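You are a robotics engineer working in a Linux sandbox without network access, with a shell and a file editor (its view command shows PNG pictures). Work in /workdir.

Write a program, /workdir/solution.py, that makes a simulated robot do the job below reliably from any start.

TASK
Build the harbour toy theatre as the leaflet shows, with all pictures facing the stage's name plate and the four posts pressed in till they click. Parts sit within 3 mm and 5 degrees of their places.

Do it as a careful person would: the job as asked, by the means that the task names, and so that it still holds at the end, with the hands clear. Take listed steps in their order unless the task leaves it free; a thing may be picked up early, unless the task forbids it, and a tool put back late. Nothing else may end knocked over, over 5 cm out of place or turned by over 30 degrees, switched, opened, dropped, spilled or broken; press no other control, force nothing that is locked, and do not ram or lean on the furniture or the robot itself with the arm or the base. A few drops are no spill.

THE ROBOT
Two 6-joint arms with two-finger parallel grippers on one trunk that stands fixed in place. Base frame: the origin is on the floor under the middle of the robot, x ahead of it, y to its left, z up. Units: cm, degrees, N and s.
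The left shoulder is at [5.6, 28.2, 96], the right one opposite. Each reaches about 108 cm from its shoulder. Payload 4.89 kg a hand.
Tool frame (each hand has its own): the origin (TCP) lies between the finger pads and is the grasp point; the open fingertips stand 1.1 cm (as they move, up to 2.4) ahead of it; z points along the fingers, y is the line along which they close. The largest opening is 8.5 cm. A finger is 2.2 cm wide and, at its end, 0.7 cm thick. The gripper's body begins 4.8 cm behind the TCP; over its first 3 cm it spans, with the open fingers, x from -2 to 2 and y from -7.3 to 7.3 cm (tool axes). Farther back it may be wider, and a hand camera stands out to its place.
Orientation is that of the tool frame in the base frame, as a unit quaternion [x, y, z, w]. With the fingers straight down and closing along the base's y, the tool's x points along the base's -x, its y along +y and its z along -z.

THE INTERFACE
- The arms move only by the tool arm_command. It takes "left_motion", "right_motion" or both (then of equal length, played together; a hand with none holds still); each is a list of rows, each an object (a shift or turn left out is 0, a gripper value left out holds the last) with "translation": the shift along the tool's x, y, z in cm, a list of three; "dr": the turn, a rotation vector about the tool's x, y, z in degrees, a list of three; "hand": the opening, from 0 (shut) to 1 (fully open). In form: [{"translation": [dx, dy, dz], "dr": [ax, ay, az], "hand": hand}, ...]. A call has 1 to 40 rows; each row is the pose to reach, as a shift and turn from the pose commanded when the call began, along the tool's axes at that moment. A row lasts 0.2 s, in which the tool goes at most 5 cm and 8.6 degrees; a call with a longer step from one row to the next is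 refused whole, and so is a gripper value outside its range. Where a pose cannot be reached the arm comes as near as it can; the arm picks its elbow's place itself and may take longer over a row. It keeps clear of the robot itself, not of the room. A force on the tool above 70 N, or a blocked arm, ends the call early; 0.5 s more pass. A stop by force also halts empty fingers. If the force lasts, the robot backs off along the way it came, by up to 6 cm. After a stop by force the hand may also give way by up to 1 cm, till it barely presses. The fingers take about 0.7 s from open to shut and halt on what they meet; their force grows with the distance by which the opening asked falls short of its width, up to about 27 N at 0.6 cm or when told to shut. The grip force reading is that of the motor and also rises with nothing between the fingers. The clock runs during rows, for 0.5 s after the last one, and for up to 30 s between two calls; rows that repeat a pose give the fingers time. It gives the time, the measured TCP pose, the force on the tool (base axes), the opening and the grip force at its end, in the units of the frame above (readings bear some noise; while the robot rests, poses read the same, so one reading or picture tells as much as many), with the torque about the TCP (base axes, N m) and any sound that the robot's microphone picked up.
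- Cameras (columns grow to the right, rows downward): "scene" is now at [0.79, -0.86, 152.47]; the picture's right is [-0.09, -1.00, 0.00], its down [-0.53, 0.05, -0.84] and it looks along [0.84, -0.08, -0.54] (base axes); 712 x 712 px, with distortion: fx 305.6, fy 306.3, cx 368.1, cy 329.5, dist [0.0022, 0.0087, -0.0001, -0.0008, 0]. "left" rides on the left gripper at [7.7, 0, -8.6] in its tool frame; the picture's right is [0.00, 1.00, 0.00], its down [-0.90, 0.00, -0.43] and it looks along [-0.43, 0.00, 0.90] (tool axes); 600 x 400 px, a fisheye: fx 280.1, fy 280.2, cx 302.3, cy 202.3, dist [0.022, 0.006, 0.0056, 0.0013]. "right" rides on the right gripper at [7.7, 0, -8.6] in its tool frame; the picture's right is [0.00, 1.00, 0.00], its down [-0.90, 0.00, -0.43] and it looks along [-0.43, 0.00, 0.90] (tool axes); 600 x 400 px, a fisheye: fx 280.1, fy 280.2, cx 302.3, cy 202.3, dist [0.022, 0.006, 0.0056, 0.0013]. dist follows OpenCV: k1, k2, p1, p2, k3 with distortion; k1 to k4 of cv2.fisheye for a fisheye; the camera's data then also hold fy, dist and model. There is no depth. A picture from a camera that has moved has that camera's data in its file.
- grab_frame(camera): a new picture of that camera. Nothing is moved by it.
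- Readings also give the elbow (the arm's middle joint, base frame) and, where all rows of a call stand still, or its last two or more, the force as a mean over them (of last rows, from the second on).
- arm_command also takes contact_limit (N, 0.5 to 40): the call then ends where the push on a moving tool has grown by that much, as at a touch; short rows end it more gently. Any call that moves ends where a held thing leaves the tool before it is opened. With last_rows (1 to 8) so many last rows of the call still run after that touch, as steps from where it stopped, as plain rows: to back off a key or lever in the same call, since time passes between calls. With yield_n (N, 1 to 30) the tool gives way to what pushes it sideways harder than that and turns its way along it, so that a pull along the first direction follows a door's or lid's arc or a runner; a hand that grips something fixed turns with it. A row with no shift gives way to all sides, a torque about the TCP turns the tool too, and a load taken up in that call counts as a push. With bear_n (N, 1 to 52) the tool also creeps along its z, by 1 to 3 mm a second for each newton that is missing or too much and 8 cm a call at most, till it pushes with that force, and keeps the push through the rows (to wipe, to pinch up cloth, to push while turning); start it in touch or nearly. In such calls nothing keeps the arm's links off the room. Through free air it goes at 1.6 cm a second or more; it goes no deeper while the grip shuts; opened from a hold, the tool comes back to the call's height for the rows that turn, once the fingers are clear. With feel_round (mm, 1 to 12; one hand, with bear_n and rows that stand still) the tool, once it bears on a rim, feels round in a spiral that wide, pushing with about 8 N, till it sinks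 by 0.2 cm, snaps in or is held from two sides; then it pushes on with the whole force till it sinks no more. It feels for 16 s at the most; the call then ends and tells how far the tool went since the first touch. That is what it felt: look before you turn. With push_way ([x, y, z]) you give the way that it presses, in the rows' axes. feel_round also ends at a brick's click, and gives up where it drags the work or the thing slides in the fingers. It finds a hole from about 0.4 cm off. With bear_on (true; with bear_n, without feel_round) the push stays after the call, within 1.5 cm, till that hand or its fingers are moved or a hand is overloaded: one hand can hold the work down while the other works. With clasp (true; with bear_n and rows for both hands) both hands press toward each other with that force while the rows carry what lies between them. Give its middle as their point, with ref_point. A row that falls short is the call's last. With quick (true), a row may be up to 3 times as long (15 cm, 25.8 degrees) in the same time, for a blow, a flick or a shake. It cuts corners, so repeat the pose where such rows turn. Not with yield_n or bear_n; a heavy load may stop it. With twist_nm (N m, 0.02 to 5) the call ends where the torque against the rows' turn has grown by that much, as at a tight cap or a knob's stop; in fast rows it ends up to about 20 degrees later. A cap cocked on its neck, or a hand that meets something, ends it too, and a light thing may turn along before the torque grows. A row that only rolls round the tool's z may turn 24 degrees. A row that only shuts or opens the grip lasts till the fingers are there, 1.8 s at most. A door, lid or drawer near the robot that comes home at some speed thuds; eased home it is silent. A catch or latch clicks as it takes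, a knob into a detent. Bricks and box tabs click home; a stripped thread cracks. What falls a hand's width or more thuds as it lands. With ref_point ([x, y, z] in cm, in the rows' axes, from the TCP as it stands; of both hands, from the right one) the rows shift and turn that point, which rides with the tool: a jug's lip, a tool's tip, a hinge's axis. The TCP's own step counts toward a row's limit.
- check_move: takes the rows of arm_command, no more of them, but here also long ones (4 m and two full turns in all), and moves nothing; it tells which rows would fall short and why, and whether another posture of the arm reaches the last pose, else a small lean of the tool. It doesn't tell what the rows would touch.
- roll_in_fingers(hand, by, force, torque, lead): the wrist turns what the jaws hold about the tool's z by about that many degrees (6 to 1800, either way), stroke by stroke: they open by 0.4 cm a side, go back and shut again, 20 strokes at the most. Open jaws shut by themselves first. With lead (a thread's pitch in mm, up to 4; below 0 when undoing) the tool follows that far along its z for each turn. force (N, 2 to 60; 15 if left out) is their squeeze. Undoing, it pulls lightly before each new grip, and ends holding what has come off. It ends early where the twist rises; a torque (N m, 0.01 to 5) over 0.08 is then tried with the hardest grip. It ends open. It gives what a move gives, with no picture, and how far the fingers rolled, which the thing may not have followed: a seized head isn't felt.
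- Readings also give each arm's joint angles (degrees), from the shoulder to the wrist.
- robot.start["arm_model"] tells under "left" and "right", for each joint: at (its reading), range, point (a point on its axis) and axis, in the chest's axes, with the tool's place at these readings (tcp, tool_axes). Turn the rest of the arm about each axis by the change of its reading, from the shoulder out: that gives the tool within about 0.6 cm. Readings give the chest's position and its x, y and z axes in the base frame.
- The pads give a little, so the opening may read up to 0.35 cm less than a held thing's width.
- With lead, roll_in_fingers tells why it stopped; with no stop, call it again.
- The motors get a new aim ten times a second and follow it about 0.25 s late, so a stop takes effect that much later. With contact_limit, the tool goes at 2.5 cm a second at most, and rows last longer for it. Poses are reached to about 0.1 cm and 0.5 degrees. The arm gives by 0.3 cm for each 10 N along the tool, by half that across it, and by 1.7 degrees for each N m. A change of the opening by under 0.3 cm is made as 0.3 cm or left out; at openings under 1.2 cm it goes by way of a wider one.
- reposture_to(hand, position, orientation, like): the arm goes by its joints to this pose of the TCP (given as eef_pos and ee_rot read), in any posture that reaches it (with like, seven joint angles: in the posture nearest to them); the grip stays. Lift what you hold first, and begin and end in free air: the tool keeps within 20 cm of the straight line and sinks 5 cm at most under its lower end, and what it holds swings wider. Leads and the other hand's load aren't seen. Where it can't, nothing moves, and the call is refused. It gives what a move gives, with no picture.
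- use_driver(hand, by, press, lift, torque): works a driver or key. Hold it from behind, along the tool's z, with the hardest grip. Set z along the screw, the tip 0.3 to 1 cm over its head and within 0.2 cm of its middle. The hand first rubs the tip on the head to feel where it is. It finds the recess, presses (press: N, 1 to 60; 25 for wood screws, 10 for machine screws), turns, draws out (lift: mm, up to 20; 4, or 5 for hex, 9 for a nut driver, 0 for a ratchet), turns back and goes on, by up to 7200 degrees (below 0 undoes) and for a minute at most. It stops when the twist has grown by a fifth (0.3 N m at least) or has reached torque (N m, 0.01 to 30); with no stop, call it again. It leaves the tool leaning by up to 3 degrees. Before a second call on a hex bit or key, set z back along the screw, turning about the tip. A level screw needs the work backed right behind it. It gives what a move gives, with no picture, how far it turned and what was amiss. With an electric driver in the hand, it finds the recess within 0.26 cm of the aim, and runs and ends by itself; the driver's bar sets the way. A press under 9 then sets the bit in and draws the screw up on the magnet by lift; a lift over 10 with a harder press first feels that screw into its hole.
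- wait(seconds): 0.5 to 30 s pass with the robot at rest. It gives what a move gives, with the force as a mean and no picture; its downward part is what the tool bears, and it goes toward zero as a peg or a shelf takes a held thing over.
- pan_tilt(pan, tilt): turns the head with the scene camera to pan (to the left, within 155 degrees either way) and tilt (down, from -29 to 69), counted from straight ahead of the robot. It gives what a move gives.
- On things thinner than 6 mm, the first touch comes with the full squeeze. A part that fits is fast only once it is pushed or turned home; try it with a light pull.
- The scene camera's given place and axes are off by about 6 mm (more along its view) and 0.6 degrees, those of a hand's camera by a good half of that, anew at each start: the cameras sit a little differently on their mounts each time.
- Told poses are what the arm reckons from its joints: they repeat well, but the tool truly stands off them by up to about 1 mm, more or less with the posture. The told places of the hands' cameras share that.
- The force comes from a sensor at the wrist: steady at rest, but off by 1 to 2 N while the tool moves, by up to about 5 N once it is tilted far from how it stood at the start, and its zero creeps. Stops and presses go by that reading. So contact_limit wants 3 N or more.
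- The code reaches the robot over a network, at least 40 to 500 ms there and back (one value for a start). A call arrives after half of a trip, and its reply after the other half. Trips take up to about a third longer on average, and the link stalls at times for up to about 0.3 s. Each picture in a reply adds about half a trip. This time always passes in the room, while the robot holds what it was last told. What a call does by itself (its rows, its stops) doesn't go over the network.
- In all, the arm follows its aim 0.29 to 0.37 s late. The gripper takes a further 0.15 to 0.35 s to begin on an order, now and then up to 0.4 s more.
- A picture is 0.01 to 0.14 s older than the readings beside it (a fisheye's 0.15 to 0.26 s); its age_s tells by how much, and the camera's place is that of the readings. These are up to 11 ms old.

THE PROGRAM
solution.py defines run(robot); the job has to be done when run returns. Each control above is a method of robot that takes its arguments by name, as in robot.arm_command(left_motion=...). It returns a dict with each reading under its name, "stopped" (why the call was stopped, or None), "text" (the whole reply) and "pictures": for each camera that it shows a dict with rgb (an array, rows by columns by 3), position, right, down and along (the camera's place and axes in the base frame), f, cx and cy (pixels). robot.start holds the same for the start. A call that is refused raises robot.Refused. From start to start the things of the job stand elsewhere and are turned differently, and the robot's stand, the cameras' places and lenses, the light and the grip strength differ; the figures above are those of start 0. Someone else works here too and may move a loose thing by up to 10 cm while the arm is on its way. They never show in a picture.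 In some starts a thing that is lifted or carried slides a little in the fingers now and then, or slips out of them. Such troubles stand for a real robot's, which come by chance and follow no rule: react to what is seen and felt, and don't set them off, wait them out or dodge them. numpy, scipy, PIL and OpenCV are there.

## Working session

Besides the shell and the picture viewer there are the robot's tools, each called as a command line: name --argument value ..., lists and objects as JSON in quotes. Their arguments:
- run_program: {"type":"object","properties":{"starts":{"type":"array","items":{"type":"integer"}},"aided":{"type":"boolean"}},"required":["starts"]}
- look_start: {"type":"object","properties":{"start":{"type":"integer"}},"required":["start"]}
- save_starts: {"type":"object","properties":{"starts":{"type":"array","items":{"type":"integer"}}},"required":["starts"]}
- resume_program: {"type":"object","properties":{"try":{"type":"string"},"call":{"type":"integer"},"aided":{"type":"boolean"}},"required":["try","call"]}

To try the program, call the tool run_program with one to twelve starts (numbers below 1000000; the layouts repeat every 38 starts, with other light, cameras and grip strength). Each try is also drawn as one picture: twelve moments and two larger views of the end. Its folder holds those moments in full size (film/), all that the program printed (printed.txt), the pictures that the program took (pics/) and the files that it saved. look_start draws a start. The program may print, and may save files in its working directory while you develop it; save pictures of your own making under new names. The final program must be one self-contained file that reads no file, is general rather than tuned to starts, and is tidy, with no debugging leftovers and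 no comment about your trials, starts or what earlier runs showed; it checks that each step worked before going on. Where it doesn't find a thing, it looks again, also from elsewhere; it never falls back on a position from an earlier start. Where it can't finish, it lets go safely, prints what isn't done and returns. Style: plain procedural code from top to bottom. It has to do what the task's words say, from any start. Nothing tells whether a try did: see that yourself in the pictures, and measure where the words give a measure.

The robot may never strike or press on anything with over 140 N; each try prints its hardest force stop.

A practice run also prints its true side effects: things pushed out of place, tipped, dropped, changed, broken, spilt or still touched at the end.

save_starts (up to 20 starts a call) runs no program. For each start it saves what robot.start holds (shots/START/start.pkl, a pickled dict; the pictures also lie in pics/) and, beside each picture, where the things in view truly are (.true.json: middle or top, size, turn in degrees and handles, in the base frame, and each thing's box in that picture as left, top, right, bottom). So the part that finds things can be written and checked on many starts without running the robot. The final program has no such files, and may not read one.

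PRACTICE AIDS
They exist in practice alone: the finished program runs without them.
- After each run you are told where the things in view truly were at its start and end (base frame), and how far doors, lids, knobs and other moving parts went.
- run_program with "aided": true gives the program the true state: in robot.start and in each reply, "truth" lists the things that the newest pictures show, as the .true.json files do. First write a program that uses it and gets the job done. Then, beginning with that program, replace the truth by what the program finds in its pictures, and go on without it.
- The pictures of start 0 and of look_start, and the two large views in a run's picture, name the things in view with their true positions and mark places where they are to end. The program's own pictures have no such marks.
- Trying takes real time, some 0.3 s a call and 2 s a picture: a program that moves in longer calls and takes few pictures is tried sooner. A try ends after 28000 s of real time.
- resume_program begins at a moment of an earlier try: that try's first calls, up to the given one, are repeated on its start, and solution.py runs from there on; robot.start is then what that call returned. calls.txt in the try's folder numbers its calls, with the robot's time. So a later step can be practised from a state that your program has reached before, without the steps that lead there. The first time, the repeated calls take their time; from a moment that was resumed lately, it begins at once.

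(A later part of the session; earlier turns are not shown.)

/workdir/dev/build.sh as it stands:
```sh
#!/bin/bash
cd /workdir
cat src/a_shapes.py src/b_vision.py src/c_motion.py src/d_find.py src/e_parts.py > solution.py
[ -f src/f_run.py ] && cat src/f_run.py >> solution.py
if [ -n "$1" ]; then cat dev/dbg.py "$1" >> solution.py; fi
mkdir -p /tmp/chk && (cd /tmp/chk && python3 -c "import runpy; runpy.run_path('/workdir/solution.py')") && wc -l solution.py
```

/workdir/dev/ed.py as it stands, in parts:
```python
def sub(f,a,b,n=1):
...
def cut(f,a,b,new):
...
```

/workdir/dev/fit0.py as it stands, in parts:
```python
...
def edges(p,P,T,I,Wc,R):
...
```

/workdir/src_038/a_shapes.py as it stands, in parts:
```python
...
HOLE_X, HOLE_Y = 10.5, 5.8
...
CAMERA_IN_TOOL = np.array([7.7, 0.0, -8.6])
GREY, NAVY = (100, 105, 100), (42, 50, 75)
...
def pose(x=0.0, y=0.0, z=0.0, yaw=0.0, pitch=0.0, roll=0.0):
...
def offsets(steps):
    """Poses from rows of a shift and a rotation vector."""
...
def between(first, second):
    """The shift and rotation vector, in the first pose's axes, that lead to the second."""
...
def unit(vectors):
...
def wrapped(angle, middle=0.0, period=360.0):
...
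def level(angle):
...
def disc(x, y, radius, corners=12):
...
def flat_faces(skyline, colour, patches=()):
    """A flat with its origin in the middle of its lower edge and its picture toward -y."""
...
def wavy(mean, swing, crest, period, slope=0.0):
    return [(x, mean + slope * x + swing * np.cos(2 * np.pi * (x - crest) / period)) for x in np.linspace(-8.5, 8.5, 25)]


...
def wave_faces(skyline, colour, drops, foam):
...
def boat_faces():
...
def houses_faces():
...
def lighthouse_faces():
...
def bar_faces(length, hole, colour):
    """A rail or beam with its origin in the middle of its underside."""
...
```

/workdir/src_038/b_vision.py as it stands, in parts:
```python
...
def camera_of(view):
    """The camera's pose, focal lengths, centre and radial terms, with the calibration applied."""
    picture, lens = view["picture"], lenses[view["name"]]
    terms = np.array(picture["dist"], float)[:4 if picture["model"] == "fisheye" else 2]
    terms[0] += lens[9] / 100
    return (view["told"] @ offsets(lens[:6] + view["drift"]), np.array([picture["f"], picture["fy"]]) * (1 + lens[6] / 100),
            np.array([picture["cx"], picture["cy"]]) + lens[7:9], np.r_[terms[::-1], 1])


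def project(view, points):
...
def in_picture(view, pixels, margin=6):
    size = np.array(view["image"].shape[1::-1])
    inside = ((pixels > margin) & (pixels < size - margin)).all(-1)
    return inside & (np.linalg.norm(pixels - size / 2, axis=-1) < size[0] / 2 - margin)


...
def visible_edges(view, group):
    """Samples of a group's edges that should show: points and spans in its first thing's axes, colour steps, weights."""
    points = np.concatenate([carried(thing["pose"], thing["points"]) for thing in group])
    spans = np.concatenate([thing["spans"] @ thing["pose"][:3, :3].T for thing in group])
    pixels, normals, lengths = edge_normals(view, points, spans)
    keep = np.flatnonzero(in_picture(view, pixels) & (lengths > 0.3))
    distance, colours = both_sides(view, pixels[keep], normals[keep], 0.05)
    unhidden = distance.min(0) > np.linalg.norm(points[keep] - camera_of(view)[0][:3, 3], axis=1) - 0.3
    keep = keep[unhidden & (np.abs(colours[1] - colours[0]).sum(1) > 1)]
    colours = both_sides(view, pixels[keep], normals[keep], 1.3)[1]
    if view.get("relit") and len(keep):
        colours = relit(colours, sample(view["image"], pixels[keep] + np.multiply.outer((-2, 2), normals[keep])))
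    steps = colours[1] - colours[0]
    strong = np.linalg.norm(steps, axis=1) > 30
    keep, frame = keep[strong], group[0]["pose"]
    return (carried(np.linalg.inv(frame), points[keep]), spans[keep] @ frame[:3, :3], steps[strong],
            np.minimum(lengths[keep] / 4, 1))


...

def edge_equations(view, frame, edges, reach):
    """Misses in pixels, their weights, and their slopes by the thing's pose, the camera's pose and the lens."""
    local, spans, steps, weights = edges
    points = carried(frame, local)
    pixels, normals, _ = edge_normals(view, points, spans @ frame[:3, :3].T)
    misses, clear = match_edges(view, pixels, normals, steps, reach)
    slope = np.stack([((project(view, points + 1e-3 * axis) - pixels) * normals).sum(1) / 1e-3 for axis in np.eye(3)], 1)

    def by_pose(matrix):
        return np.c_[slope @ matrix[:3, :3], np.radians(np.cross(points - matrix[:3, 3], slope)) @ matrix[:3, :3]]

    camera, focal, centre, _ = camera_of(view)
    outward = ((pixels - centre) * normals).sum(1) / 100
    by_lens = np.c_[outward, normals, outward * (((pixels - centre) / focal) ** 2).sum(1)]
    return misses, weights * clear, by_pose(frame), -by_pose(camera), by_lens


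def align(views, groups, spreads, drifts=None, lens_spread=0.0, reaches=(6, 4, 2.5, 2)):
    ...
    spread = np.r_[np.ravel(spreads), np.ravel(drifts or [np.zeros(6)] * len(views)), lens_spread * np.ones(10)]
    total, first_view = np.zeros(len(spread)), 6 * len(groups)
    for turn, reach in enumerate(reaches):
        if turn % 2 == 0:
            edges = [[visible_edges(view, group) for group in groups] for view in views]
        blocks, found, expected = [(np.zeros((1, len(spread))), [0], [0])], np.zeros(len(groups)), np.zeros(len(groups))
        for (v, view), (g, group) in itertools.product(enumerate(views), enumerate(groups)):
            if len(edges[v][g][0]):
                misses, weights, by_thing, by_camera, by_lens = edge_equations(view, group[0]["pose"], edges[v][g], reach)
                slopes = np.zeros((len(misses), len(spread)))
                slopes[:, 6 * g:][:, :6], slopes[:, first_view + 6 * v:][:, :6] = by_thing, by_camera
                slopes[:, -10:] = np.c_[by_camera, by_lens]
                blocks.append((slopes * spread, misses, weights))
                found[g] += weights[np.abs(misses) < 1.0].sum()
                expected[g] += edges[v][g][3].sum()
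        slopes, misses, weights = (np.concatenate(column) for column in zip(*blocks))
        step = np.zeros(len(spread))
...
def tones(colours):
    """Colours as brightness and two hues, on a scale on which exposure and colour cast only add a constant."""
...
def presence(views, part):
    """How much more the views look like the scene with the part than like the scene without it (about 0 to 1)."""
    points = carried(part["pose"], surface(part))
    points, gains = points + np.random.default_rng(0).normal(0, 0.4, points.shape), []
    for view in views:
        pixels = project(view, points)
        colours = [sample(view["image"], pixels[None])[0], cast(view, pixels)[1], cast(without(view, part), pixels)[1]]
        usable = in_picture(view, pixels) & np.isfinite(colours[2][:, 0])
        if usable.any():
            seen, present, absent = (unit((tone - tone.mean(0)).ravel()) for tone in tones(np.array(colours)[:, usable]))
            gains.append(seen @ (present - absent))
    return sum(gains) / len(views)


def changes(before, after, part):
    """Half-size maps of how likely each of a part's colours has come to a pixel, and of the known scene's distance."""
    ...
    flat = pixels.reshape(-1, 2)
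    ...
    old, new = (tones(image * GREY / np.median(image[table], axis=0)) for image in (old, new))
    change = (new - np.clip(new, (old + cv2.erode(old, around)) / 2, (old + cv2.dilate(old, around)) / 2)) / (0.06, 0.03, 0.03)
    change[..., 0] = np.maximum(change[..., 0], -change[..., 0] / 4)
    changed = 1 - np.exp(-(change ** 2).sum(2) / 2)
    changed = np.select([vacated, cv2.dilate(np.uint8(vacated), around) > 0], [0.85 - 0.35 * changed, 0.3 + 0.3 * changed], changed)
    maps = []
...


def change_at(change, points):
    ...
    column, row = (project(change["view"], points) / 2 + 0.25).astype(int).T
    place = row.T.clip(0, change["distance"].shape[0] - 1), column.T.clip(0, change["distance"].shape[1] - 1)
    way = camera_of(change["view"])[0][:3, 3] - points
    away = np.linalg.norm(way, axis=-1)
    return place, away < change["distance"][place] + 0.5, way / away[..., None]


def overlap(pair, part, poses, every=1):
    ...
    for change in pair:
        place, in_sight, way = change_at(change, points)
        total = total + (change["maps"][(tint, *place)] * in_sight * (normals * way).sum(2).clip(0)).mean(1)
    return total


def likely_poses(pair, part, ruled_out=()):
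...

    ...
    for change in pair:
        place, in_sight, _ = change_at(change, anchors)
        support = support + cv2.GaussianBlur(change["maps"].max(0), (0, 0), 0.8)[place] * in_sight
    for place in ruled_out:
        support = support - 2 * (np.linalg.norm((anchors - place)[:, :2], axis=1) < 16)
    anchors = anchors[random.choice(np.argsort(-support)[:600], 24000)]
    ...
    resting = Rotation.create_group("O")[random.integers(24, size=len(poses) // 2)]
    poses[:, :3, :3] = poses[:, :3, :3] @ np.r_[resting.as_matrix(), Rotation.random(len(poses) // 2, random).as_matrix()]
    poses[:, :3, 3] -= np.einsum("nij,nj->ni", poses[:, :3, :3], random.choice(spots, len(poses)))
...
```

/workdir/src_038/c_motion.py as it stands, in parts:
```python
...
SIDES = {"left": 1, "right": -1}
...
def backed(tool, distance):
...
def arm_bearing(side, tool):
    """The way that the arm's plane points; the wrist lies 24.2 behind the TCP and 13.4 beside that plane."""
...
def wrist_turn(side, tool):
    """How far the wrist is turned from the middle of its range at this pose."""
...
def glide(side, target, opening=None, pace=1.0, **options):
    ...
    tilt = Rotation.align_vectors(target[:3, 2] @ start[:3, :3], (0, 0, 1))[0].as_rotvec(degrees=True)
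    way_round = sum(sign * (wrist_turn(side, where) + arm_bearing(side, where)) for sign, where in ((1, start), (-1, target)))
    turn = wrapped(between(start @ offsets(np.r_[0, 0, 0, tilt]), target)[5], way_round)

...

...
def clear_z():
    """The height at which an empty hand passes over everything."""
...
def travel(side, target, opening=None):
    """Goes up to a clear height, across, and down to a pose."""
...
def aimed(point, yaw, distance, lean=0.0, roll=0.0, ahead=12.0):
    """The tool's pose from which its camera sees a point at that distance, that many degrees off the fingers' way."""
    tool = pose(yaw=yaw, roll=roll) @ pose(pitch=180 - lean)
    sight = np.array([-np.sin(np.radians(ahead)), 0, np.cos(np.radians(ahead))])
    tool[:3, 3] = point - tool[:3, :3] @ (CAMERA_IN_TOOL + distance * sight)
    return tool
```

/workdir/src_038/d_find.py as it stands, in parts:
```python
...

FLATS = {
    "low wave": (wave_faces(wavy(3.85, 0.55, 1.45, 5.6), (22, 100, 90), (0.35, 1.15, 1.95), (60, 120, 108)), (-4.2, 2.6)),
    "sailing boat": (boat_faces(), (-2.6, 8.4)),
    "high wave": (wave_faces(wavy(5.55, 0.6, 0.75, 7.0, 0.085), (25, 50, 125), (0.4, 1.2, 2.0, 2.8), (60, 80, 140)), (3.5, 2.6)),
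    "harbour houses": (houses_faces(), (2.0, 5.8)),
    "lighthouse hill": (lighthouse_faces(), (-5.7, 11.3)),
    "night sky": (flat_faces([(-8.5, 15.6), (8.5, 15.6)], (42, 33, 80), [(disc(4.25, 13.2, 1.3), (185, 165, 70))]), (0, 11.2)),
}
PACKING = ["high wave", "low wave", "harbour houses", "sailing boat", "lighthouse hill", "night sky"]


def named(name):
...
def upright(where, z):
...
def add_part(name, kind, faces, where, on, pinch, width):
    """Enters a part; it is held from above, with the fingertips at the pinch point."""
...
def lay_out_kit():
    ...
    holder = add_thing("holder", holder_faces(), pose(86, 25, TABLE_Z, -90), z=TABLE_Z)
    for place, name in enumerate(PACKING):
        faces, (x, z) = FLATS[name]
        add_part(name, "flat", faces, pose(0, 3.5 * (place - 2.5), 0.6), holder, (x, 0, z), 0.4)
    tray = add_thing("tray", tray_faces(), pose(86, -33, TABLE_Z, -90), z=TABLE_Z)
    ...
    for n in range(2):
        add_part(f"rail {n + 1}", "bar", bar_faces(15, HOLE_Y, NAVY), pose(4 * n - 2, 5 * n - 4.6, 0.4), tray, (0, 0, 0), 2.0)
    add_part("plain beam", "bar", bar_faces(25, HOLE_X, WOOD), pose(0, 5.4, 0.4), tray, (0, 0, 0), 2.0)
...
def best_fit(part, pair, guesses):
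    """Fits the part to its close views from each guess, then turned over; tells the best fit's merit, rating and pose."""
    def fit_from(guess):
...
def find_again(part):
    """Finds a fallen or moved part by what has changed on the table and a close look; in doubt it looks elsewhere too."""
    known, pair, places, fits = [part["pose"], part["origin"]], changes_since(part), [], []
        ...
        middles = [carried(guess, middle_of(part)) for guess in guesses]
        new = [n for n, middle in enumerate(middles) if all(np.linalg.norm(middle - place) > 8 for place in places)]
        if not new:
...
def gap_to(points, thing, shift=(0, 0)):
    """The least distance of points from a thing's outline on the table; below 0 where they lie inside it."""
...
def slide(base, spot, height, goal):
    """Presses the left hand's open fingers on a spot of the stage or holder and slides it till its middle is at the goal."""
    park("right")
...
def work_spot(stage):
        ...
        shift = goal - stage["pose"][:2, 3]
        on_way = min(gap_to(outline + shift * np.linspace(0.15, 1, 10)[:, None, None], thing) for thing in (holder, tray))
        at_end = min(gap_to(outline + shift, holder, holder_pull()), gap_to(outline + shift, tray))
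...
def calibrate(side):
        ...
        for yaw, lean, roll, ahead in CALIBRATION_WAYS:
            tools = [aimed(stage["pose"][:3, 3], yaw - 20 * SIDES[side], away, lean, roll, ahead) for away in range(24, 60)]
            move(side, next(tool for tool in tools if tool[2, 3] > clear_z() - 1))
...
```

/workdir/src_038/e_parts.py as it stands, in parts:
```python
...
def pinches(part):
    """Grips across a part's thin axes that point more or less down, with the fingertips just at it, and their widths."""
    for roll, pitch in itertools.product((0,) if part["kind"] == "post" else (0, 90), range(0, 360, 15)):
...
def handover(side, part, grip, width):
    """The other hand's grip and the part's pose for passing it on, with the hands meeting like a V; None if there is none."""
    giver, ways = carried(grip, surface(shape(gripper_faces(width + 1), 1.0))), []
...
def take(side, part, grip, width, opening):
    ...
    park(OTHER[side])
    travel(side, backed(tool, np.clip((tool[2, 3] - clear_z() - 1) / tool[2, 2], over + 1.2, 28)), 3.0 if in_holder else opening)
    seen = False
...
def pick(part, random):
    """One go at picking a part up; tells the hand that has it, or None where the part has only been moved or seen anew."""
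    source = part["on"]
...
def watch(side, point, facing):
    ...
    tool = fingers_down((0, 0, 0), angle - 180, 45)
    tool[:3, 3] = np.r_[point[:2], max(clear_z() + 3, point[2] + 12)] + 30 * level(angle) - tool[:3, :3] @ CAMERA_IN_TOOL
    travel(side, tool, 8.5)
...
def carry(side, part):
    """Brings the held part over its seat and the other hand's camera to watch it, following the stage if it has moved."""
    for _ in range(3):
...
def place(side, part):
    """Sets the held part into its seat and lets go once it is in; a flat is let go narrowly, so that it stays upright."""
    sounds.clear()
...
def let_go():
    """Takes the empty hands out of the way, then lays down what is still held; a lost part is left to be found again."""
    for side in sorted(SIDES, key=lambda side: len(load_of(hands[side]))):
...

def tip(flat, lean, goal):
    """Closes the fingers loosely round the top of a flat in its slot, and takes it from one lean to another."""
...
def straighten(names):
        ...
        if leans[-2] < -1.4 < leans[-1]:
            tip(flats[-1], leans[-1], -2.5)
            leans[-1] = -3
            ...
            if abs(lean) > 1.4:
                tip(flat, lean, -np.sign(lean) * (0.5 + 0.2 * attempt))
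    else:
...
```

```bash
cd /workdir && cat dev/ed.py && cat > /tmp/e1.py <<'E'
exec(open('dev/ed.py').read())
sub(A,'''    return [(x, mean + slope * x + swing * np.cos(2 * np.pi * (x - crest) / period)) for x in np.linspace(-8.5, 8.5, 25)]''',
'''    xs = np.linspace(-8.5, 8.5, 25)
    return list(zip(xs, mean + slope * xs + swing * np.cos(2 * np.pi * (xs - crest) / period)))''')
sub(B,'''    return (view["told"] @ offsets(lens[:6] + view["drift"]), np.array([picture["f"], picture["fy"]]) * (1 + lens[6] / 100),
            np.array([picture["cx"], picture["cy"]]) + lens[7:9], np.r_[terms[::-1], 1])''',
'''    focal = np.array([picture["f"], picture["fy"]]) * (1 + lens[6] / 100)
    centre = np.array([picture["cx"], picture["cy"]]) + lens[7:9]
    return view["told"] @ offsets(lens[:6] + view["drift"]), focal, centre, np.r_[terms[::-1], 1]''')
sub(B,'''    inside = ((pixels > margin) & (pixels < size - margin)).all(-1)
    return inside & (''','''    in_frame = ((pixels > margin) & (pixels < size - margin)).all(-1)
    return in_frame & (''')
sub(B,'''"""Samples of a group's edges that should show: points and spans in its first thing's axes, colour steps, weights."""''',
'''"""A group's edges that should show: points and spans in its first thing's axes, colour steps and weights."""''')
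sub(B,'''    slope = np.stack([((project(view, points + 1e-3 * axis) - pixels) * normals).sum(1) / 1e-3 for axis in np.eye(3)], 1)''',
'''    slope = ((project(view, points + 1e-3 * np.eye(3)[:, None]) - pixels) * normals).sum(2).T / 1e-3''')
sub(B,'''                misses, weights, by_thing, by_camera, by_lens = edge_equations(view, group[0]["pose"], edges[v][g], reach)''',
'''                misses, weights, by_thing, by_camera, by_lens = edge_equations(view, group[0], edges[v][g], reach)''')
sub(B,'''def edge_equations(view, frame, edges, reach):''','''def edge_equations(view, thing, edges, reach):''')
sub(B,'''    local, spans, steps, weights = edges
''','''    (local, spans, steps, weights), frame = edges, thing["pose"]
''')
sub(B,'''            seen, present, absent = (unit((tone - tone.mean(0)).ravel()) for tone in tones(np.array(colours)[:, usable]))''',
'''            shades = tones(np.array(colours)[:, usable])
            seen, present, absent = (unit((shade - shade.mean(0)).ravel()) for shade in shades)''')
sub(B,'''    change = (new - np.clip(new, (old + cv2.erode(old, around)) / 2, (old + cv2.dilate(old, around)) / 2)) / (0.06, 0.03, 0.03)''',
'''    least, most = (old + cv2.erode(old, around)) / 2, (old + cv2.dilate(old, around)) / 2
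    change = (new - np.clip(new, least, most)) / (0.06, 0.03, 0.03)''')
sub(B,'''    changed = np.select([vacated, cv2.dilate(np.uint8(vacated), around) > 0], [0.85 - 0.35 * changed, 0.3 + 0.3 * changed], changed)''',
'''    bordering = cv2.dilate(np.uint8(vacated), around) > 0
    changed = np.select([vacated, bordering], [0.85 - 0.35 * changed, 0.3 + 0.3 * changed], changed)''')
sub(B,'''    poses[:, :3, :3] = poses[:, :3, :3] @ np.r_[resting.as_matrix(), Rotation.random(len(poses) // 2, random).as_matrix()]''',
'''    leaning = Rotation.random(len(poses) // 2, random)
    poses[:, :3, :3] = poses[:, :3, :3] @ np.r_[resting.as_matrix(), leaning.as_matrix()]''')
sub(B,'''    place = row.T.clip(''','''    cells = row.T.clip(''')
sub(B,'''    return place, away < change["distance"][place] + 0.5''','''    return cells, away < change["distance"][cells] + 0.5''')
sub(B,'''place, in_sight, way = change_at''','''cells, in_sight, way = change_at''')
sub(B,'''[(tint, *place)]''','''[(tint, *cells)]''')
sub(B,'''place, in_sight, _ = change_at''','''cells, in_sight, _ = change_at''')
sub(B,'''0.8)[place] * in_sight''','''0.8)[cells] * in_sight''')
sub(C,'''    way_round = sum(sign * (wrist_turn(side, where) + arm_bearing(side, where)) for sign, where in ((1, start), (-1, target)))
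    turn = wrapped(between(start @ offsets(np.r_[0, 0, 0, tilt]), target)[5], way_round)''',
'''    first, last = (wrist_turn(side, where) + arm_bearing(side, where) for where in (start, target))
    turn = wrapped(between(start @ offsets(np.r_[0, 0, 0, tilt]), target)[5], first - last)''')
sub(C,'''    sight = np.array([-np.sin''','''    line = np.array([-np.sin''')
sub(C,'''distance * sight)''','''distance * line)''')
cut(D,'FLATS = {','PACKING =','''FLATS = {
    "low wave": wave_faces(wavy(3.85, 0.55, 1.45, 5.6), (22, 100, 90), (0.35, 1.15, 1.95), (60, 120, 108)),
    "sailing boat": boat_faces(),
    "high wave": wave_faces(wavy(5.55, 0.6, 0.75, 7.0, 0.085), (25, 50, 125), (0.4, 1.2, 2.0, 2.8), (60, 80, 140)),
    "harbour houses": houses_faces(),
    "lighthouse hill": lighthouse_faces(),
    "night sky": flat_faces([(-8.5, 15.6), (8.5, 15.6)], (42, 33, 80), [(disc(4.25, 13.2, 1.3), (185, 165, 70))]),
}
PINCH_POINTS = {"low wave": (-4.2, 0, 2.6), "sailing boat": (-2.6, 0, 8.4), "high wave": (3.5, 0, 2.6),
                "harbour houses": (2.0, 0, 5.8), "lighthouse hill": (-5.7, 0, 11.3), "night sky": (0, 0, 11.2)}
''')
sub(D,'''    for place, name in enumerate(PACKING):
        faces, (x, z) = FLATS[name]
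        add_part(name, "flat", faces, pose(0, 3.5 * (place - 2.5), 0.6), holder, (x, 0, z), 0.4)''',
'''    for slot, name in enumerate(PACKING):
        add_part(name, "flat", FLATS[name], pose(0, 3.5 * (slot - 2.5), 0.6), holder, PINCH_POINTS[name], 0.4)''')
sub(D,'''        add_part(f"rail {n + 1}", "bar", bar_faces(15, HOLE_Y, NAVY), pose(4 * n - 2, 5 * n - 4.6, 0.4), tray, (0, 0, 0), 2.0)''',
'''        where = pose(4 * n - 2, 5 * n - 4.6, 0.4)
        add_part(f"rail {n + 1}", "bar", bar_faces(15, HOLE_Y, NAVY), where, tray, (0, 0, 0), 2.0)''')
sub(D,'''"""Fits the part to its close views from each guess, then turned over; tells the best fit's merit, rating and pose."""''',
'''"""Fits the part to its close views from each guess, then turned over; gives the best merit, rating and pose."""''')
sub(D,'''"""Finds a fallen or moved part by what has changed on the table and a close look; in doubt it looks elsewhere too."""''',
'''"""Finds a fallen or moved part by what has changed on the table and a close look; in doubt it looks elsewhere."""''')
sub(D,'''if all(np.linalg.norm(middle - place) > 8 for place in places)]''','''if all(np.linalg.norm(middle - spot) > 8 for spot in places)]''')
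sub(B,'''    for place in ruled_out:
        support = support - 2 * (np.linalg.norm((anchors - place)[:, :2], axis=1) < 16)''','''    for spot in ruled_out:
        support = support - 2 * (np.linalg.norm((anchors - spot)[:, :2], axis=1) < 16)''')
sub(D,'''"""Presses the left hand's open fingers on a spot of the stage or holder and slides it till its middle is at the goal."""''',
'''"""Presses the left hand's open fingers on a spot of the stage or holder, and slides its middle to the goal."""''')
sub(D,'''        on_way = min(gap_to(outline + shift * np.linspace(0.15, 1, 10)[:, None, None], thing) for thing in (holder, tray))''',
'''        swept = outline + shift * np.linspace(0.15, 1, 10)[:, None, None]
        on_way = min(gap_to(swept, holder), gap_to(swept, tray))''')
sub(D,'''            tools = [aimed(stage["pose"][:3, 3], yaw - 20 * SIDES[side], away, lean, roll, ahead) for away in range(24, 60)]''',
'''            middle, heading = stage["pose"][:3, 3], yaw - 20 * SIDES[side]
            tools = [aimed(middle, heading, distance, lean, roll, ahead) for distance in range(24, 60)]''')
sub(Ep,'''"""Grips across a part's thin axes that point more or less down, with the fingertips just at it, and their widths."""''',
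'''"""Grips from above across a part's thin axes, with the fingertips just at it, and their widths."""''')
sub(Ep,'''"""The other hand's grip and the part's pose for passing it on, with the hands meeting like a V; None if there is none."""''',
'''"""The other hand's grip and the part's pose for passing it on, with the hands meeting like a V; or None."""''')
sub(Ep,'''    travel(side, backed(tool, np.clip((tool[2, 3] - clear_z() - 1) / tool[2, 2], over + 1.2, 28)), 3.0 if in_holder else opening)''',
'''    distance = np.clip((tool[2, 3] - clear_z() - 1) / tool[2, 2], over + 1.2, 28)
    travel(side, backed(tool, distance), 3.0 if in_holder else opening)''')
sub(Ep,'''"""One go at picking a part up; tells the hand that has it, or None where the part has only been moved or seen anew."""''',
'''"""One go at picking a part up; tells the hand that has it, or None if it has only been moved or seen anew."""''')
sub(Ep,'''    tool[:3, 3] = np.r_[point[:2], max(clear_z() + 3, point[2] + 12)] + 30 * level(angle) - tool[:3, :3] @ CAMERA_IN_TOOL''',
'''    camera = np.r_[point[:2], max(clear_z() + 3, point[2] + 12)] + 30 * level(angle)
    tool[:3, 3] = camera - tool[:3, :3] @ CAMERA_IN_TOOL''')
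sub(Ep,'''"""Brings the held part over its seat and the other hand's camera to watch it, following the stage if it has moved."""''',
'''"""Brings the held part over its seat and the other hand's camera beside it, following the stage if it moved."""''')
sub(Ep,'''"""Sets the held part into its seat and lets go once it is in; a flat is let go narrowly, so that it stays upright."""''',
'''"""Sets the held part into its seat and lets go once it is in; a flat is let go narrowly, to keep it upright."""''')
sub(Ep,'''"""Takes the empty hands out of the way, then lays down what is still held; a lost part is left to be found again."""''',
'''"""Parks the empty hands, then lays down what is still held; a lost part is left to be found again."""''')
sub(Ep,'''def tip(flat, lean, goal):''','''def tilt_flat(flat, lean, goal):''')
sub(Ep,'''tip(flats[-1], leans[-1], -2.5)''','''tilt_flat(flats[-1], leans[-1], -2.5)''')
sub(Ep,'''tip(flat, lean, -np.sign''','''tilt_flat(flat, lean, -np.sign''')
E
python3 /tmp/e1.py; dev/build.sh; awk 'length>120{print FILENAME": "FNR": "length}' src/*.py; tail -c 200 src/e_parts.py | cat -A | tail -4
```

```text
def sub(f,a,b,n=1):
    s=open(f).read(); assert s.count(a)>=1,(f,a); open(f,'w').write(s.replace(a,b) if n==0 else s.replace(a,b,n))
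def cut(f,a,b,new):
    s=open(f).read(); i=s.index(a); j=s.index(b,i) if b else len(s); open(f,'w').write(s[:i]+new+s[j:])
A,B,C,D,Ep,F='src/a_shapes.py','src/b_vision.py','src/c_motion.py','src/d_find.py','src/e_parts.py','src/f_run.py'
1838 solution.py
                tilt_flat(flat, lean, -np.sign(lean) * (0.5 + 0.2 * attempt))$
    else:$
        print("A flat may still lean in its slot.")$
    park("left")$
```

```bash
cd /workdir && printf '\n\n' >> src/e_parts.py && sed -i 's/\btip(f,l,g)/tilt_flat(f,l,g)/' dev/x6.py dev/x7.py && dev/build.sh && grep -n -B4 -A2 '^# ------' solution.py | grep -v '^--$' | cut -c1-90 | head -80; cp -r src src_041
```

```text
1840 solution.py
24-RED, GOLD, YELLOW, ROOF = (165, 32, 28), (205, 150, 45), (185, 145, 20), (120, 28, 18)
25-HIDDEN = (np.nan,) * 3
26-
27-
28:# ---------------------------------------------------------------- poses
29-
30-def pose(x=0.0, y=0.0, z=0.0, yaw=0.0, pitch=0.0, roll=0.0):
74-def level(angle):
75-    return np.array([np.cos(np.radians(angle)), np.sin(np.radians(angle)), 0.0])
76-
77-
78:# ---------------------------------------------------------------- shapes
79-
80-LYING, STANDING, SIDEWAYS = pose(), pose(roll=90), pose(yaw=90, roll=90)
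257-        faces += prism(links, -1.7, 1.7, HIDDEN, plane)
258-    return faces
259-
260-
261:# ---------------------------------------------------------------- vision
262-
263-scene = []
659-    rated = np.concatenate([scores(some, 3) for some in np.array_split(poses, 12)])
660-    poses = distinct(*climb(distinct(poses, rated, 48, 3.0), np.geomspace(2.5, 0.55, 1
661-    poses, rated = climb((poses[:, None] @ FLIPS).reshape(-1, 4, 4), np.geomspace(1.5,
662-    return distinct(poses, rated, 8, 0.8) @ middle
663:# ---------------------------------------------------------------- motion
664-
665-SIDES = {"left": 1, "right": -1}
818-    tool[:3, 3] = point - tool[:3, :3] @ (CAMERA_IN_TOOL + distance * line)
819-    return tool
820-
821-
822:# ---------------------------------------------------------------- finding things
823-
824-ON_TABLE = (1.0, 1.0, 0.15, 0.15, 0.15, 3.0)
1057-    if distance_moved(part, part["origin"], part["pose"]) < 0.7:
1058-        part["on"] = part["base"]
1059-
1060-
1061:# ---------------------------------------------------------------- bringing things wi
1062-
1063-def table_edge(view, y):
1213-        overlook(side, stage)
1214-    raise Trouble("the name plate isn't to be seen")
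1215-
1216-
1217:# ---------------------------------------------------------------- choosing a grip
1218-
1219-def room(tool, points, opening, width, margin=0.0, between_fingers=False):
1310-                last_resort = last_resort or (side, grip, width, opening)
1311-    return last_resort
1312-
1313-
1314:# ---------------------------------------------------------------- taking parts
1315-
1316-EDGE_HEADING = 60.0
1551-        part["views"] = []
1552-    raise Trouble("it can't be gripped")
1553-
1554-
1555:# ---------------------------------------------------------------- placing parts
1556-
1557-ATTEMPTS = 6
1772-        print("A flat may still lean in its slot.")
1773-    park("left")
1774-
1775-
1776:# ---------------------------------------------------------------- the job
1777-
1778-def prepare():
```

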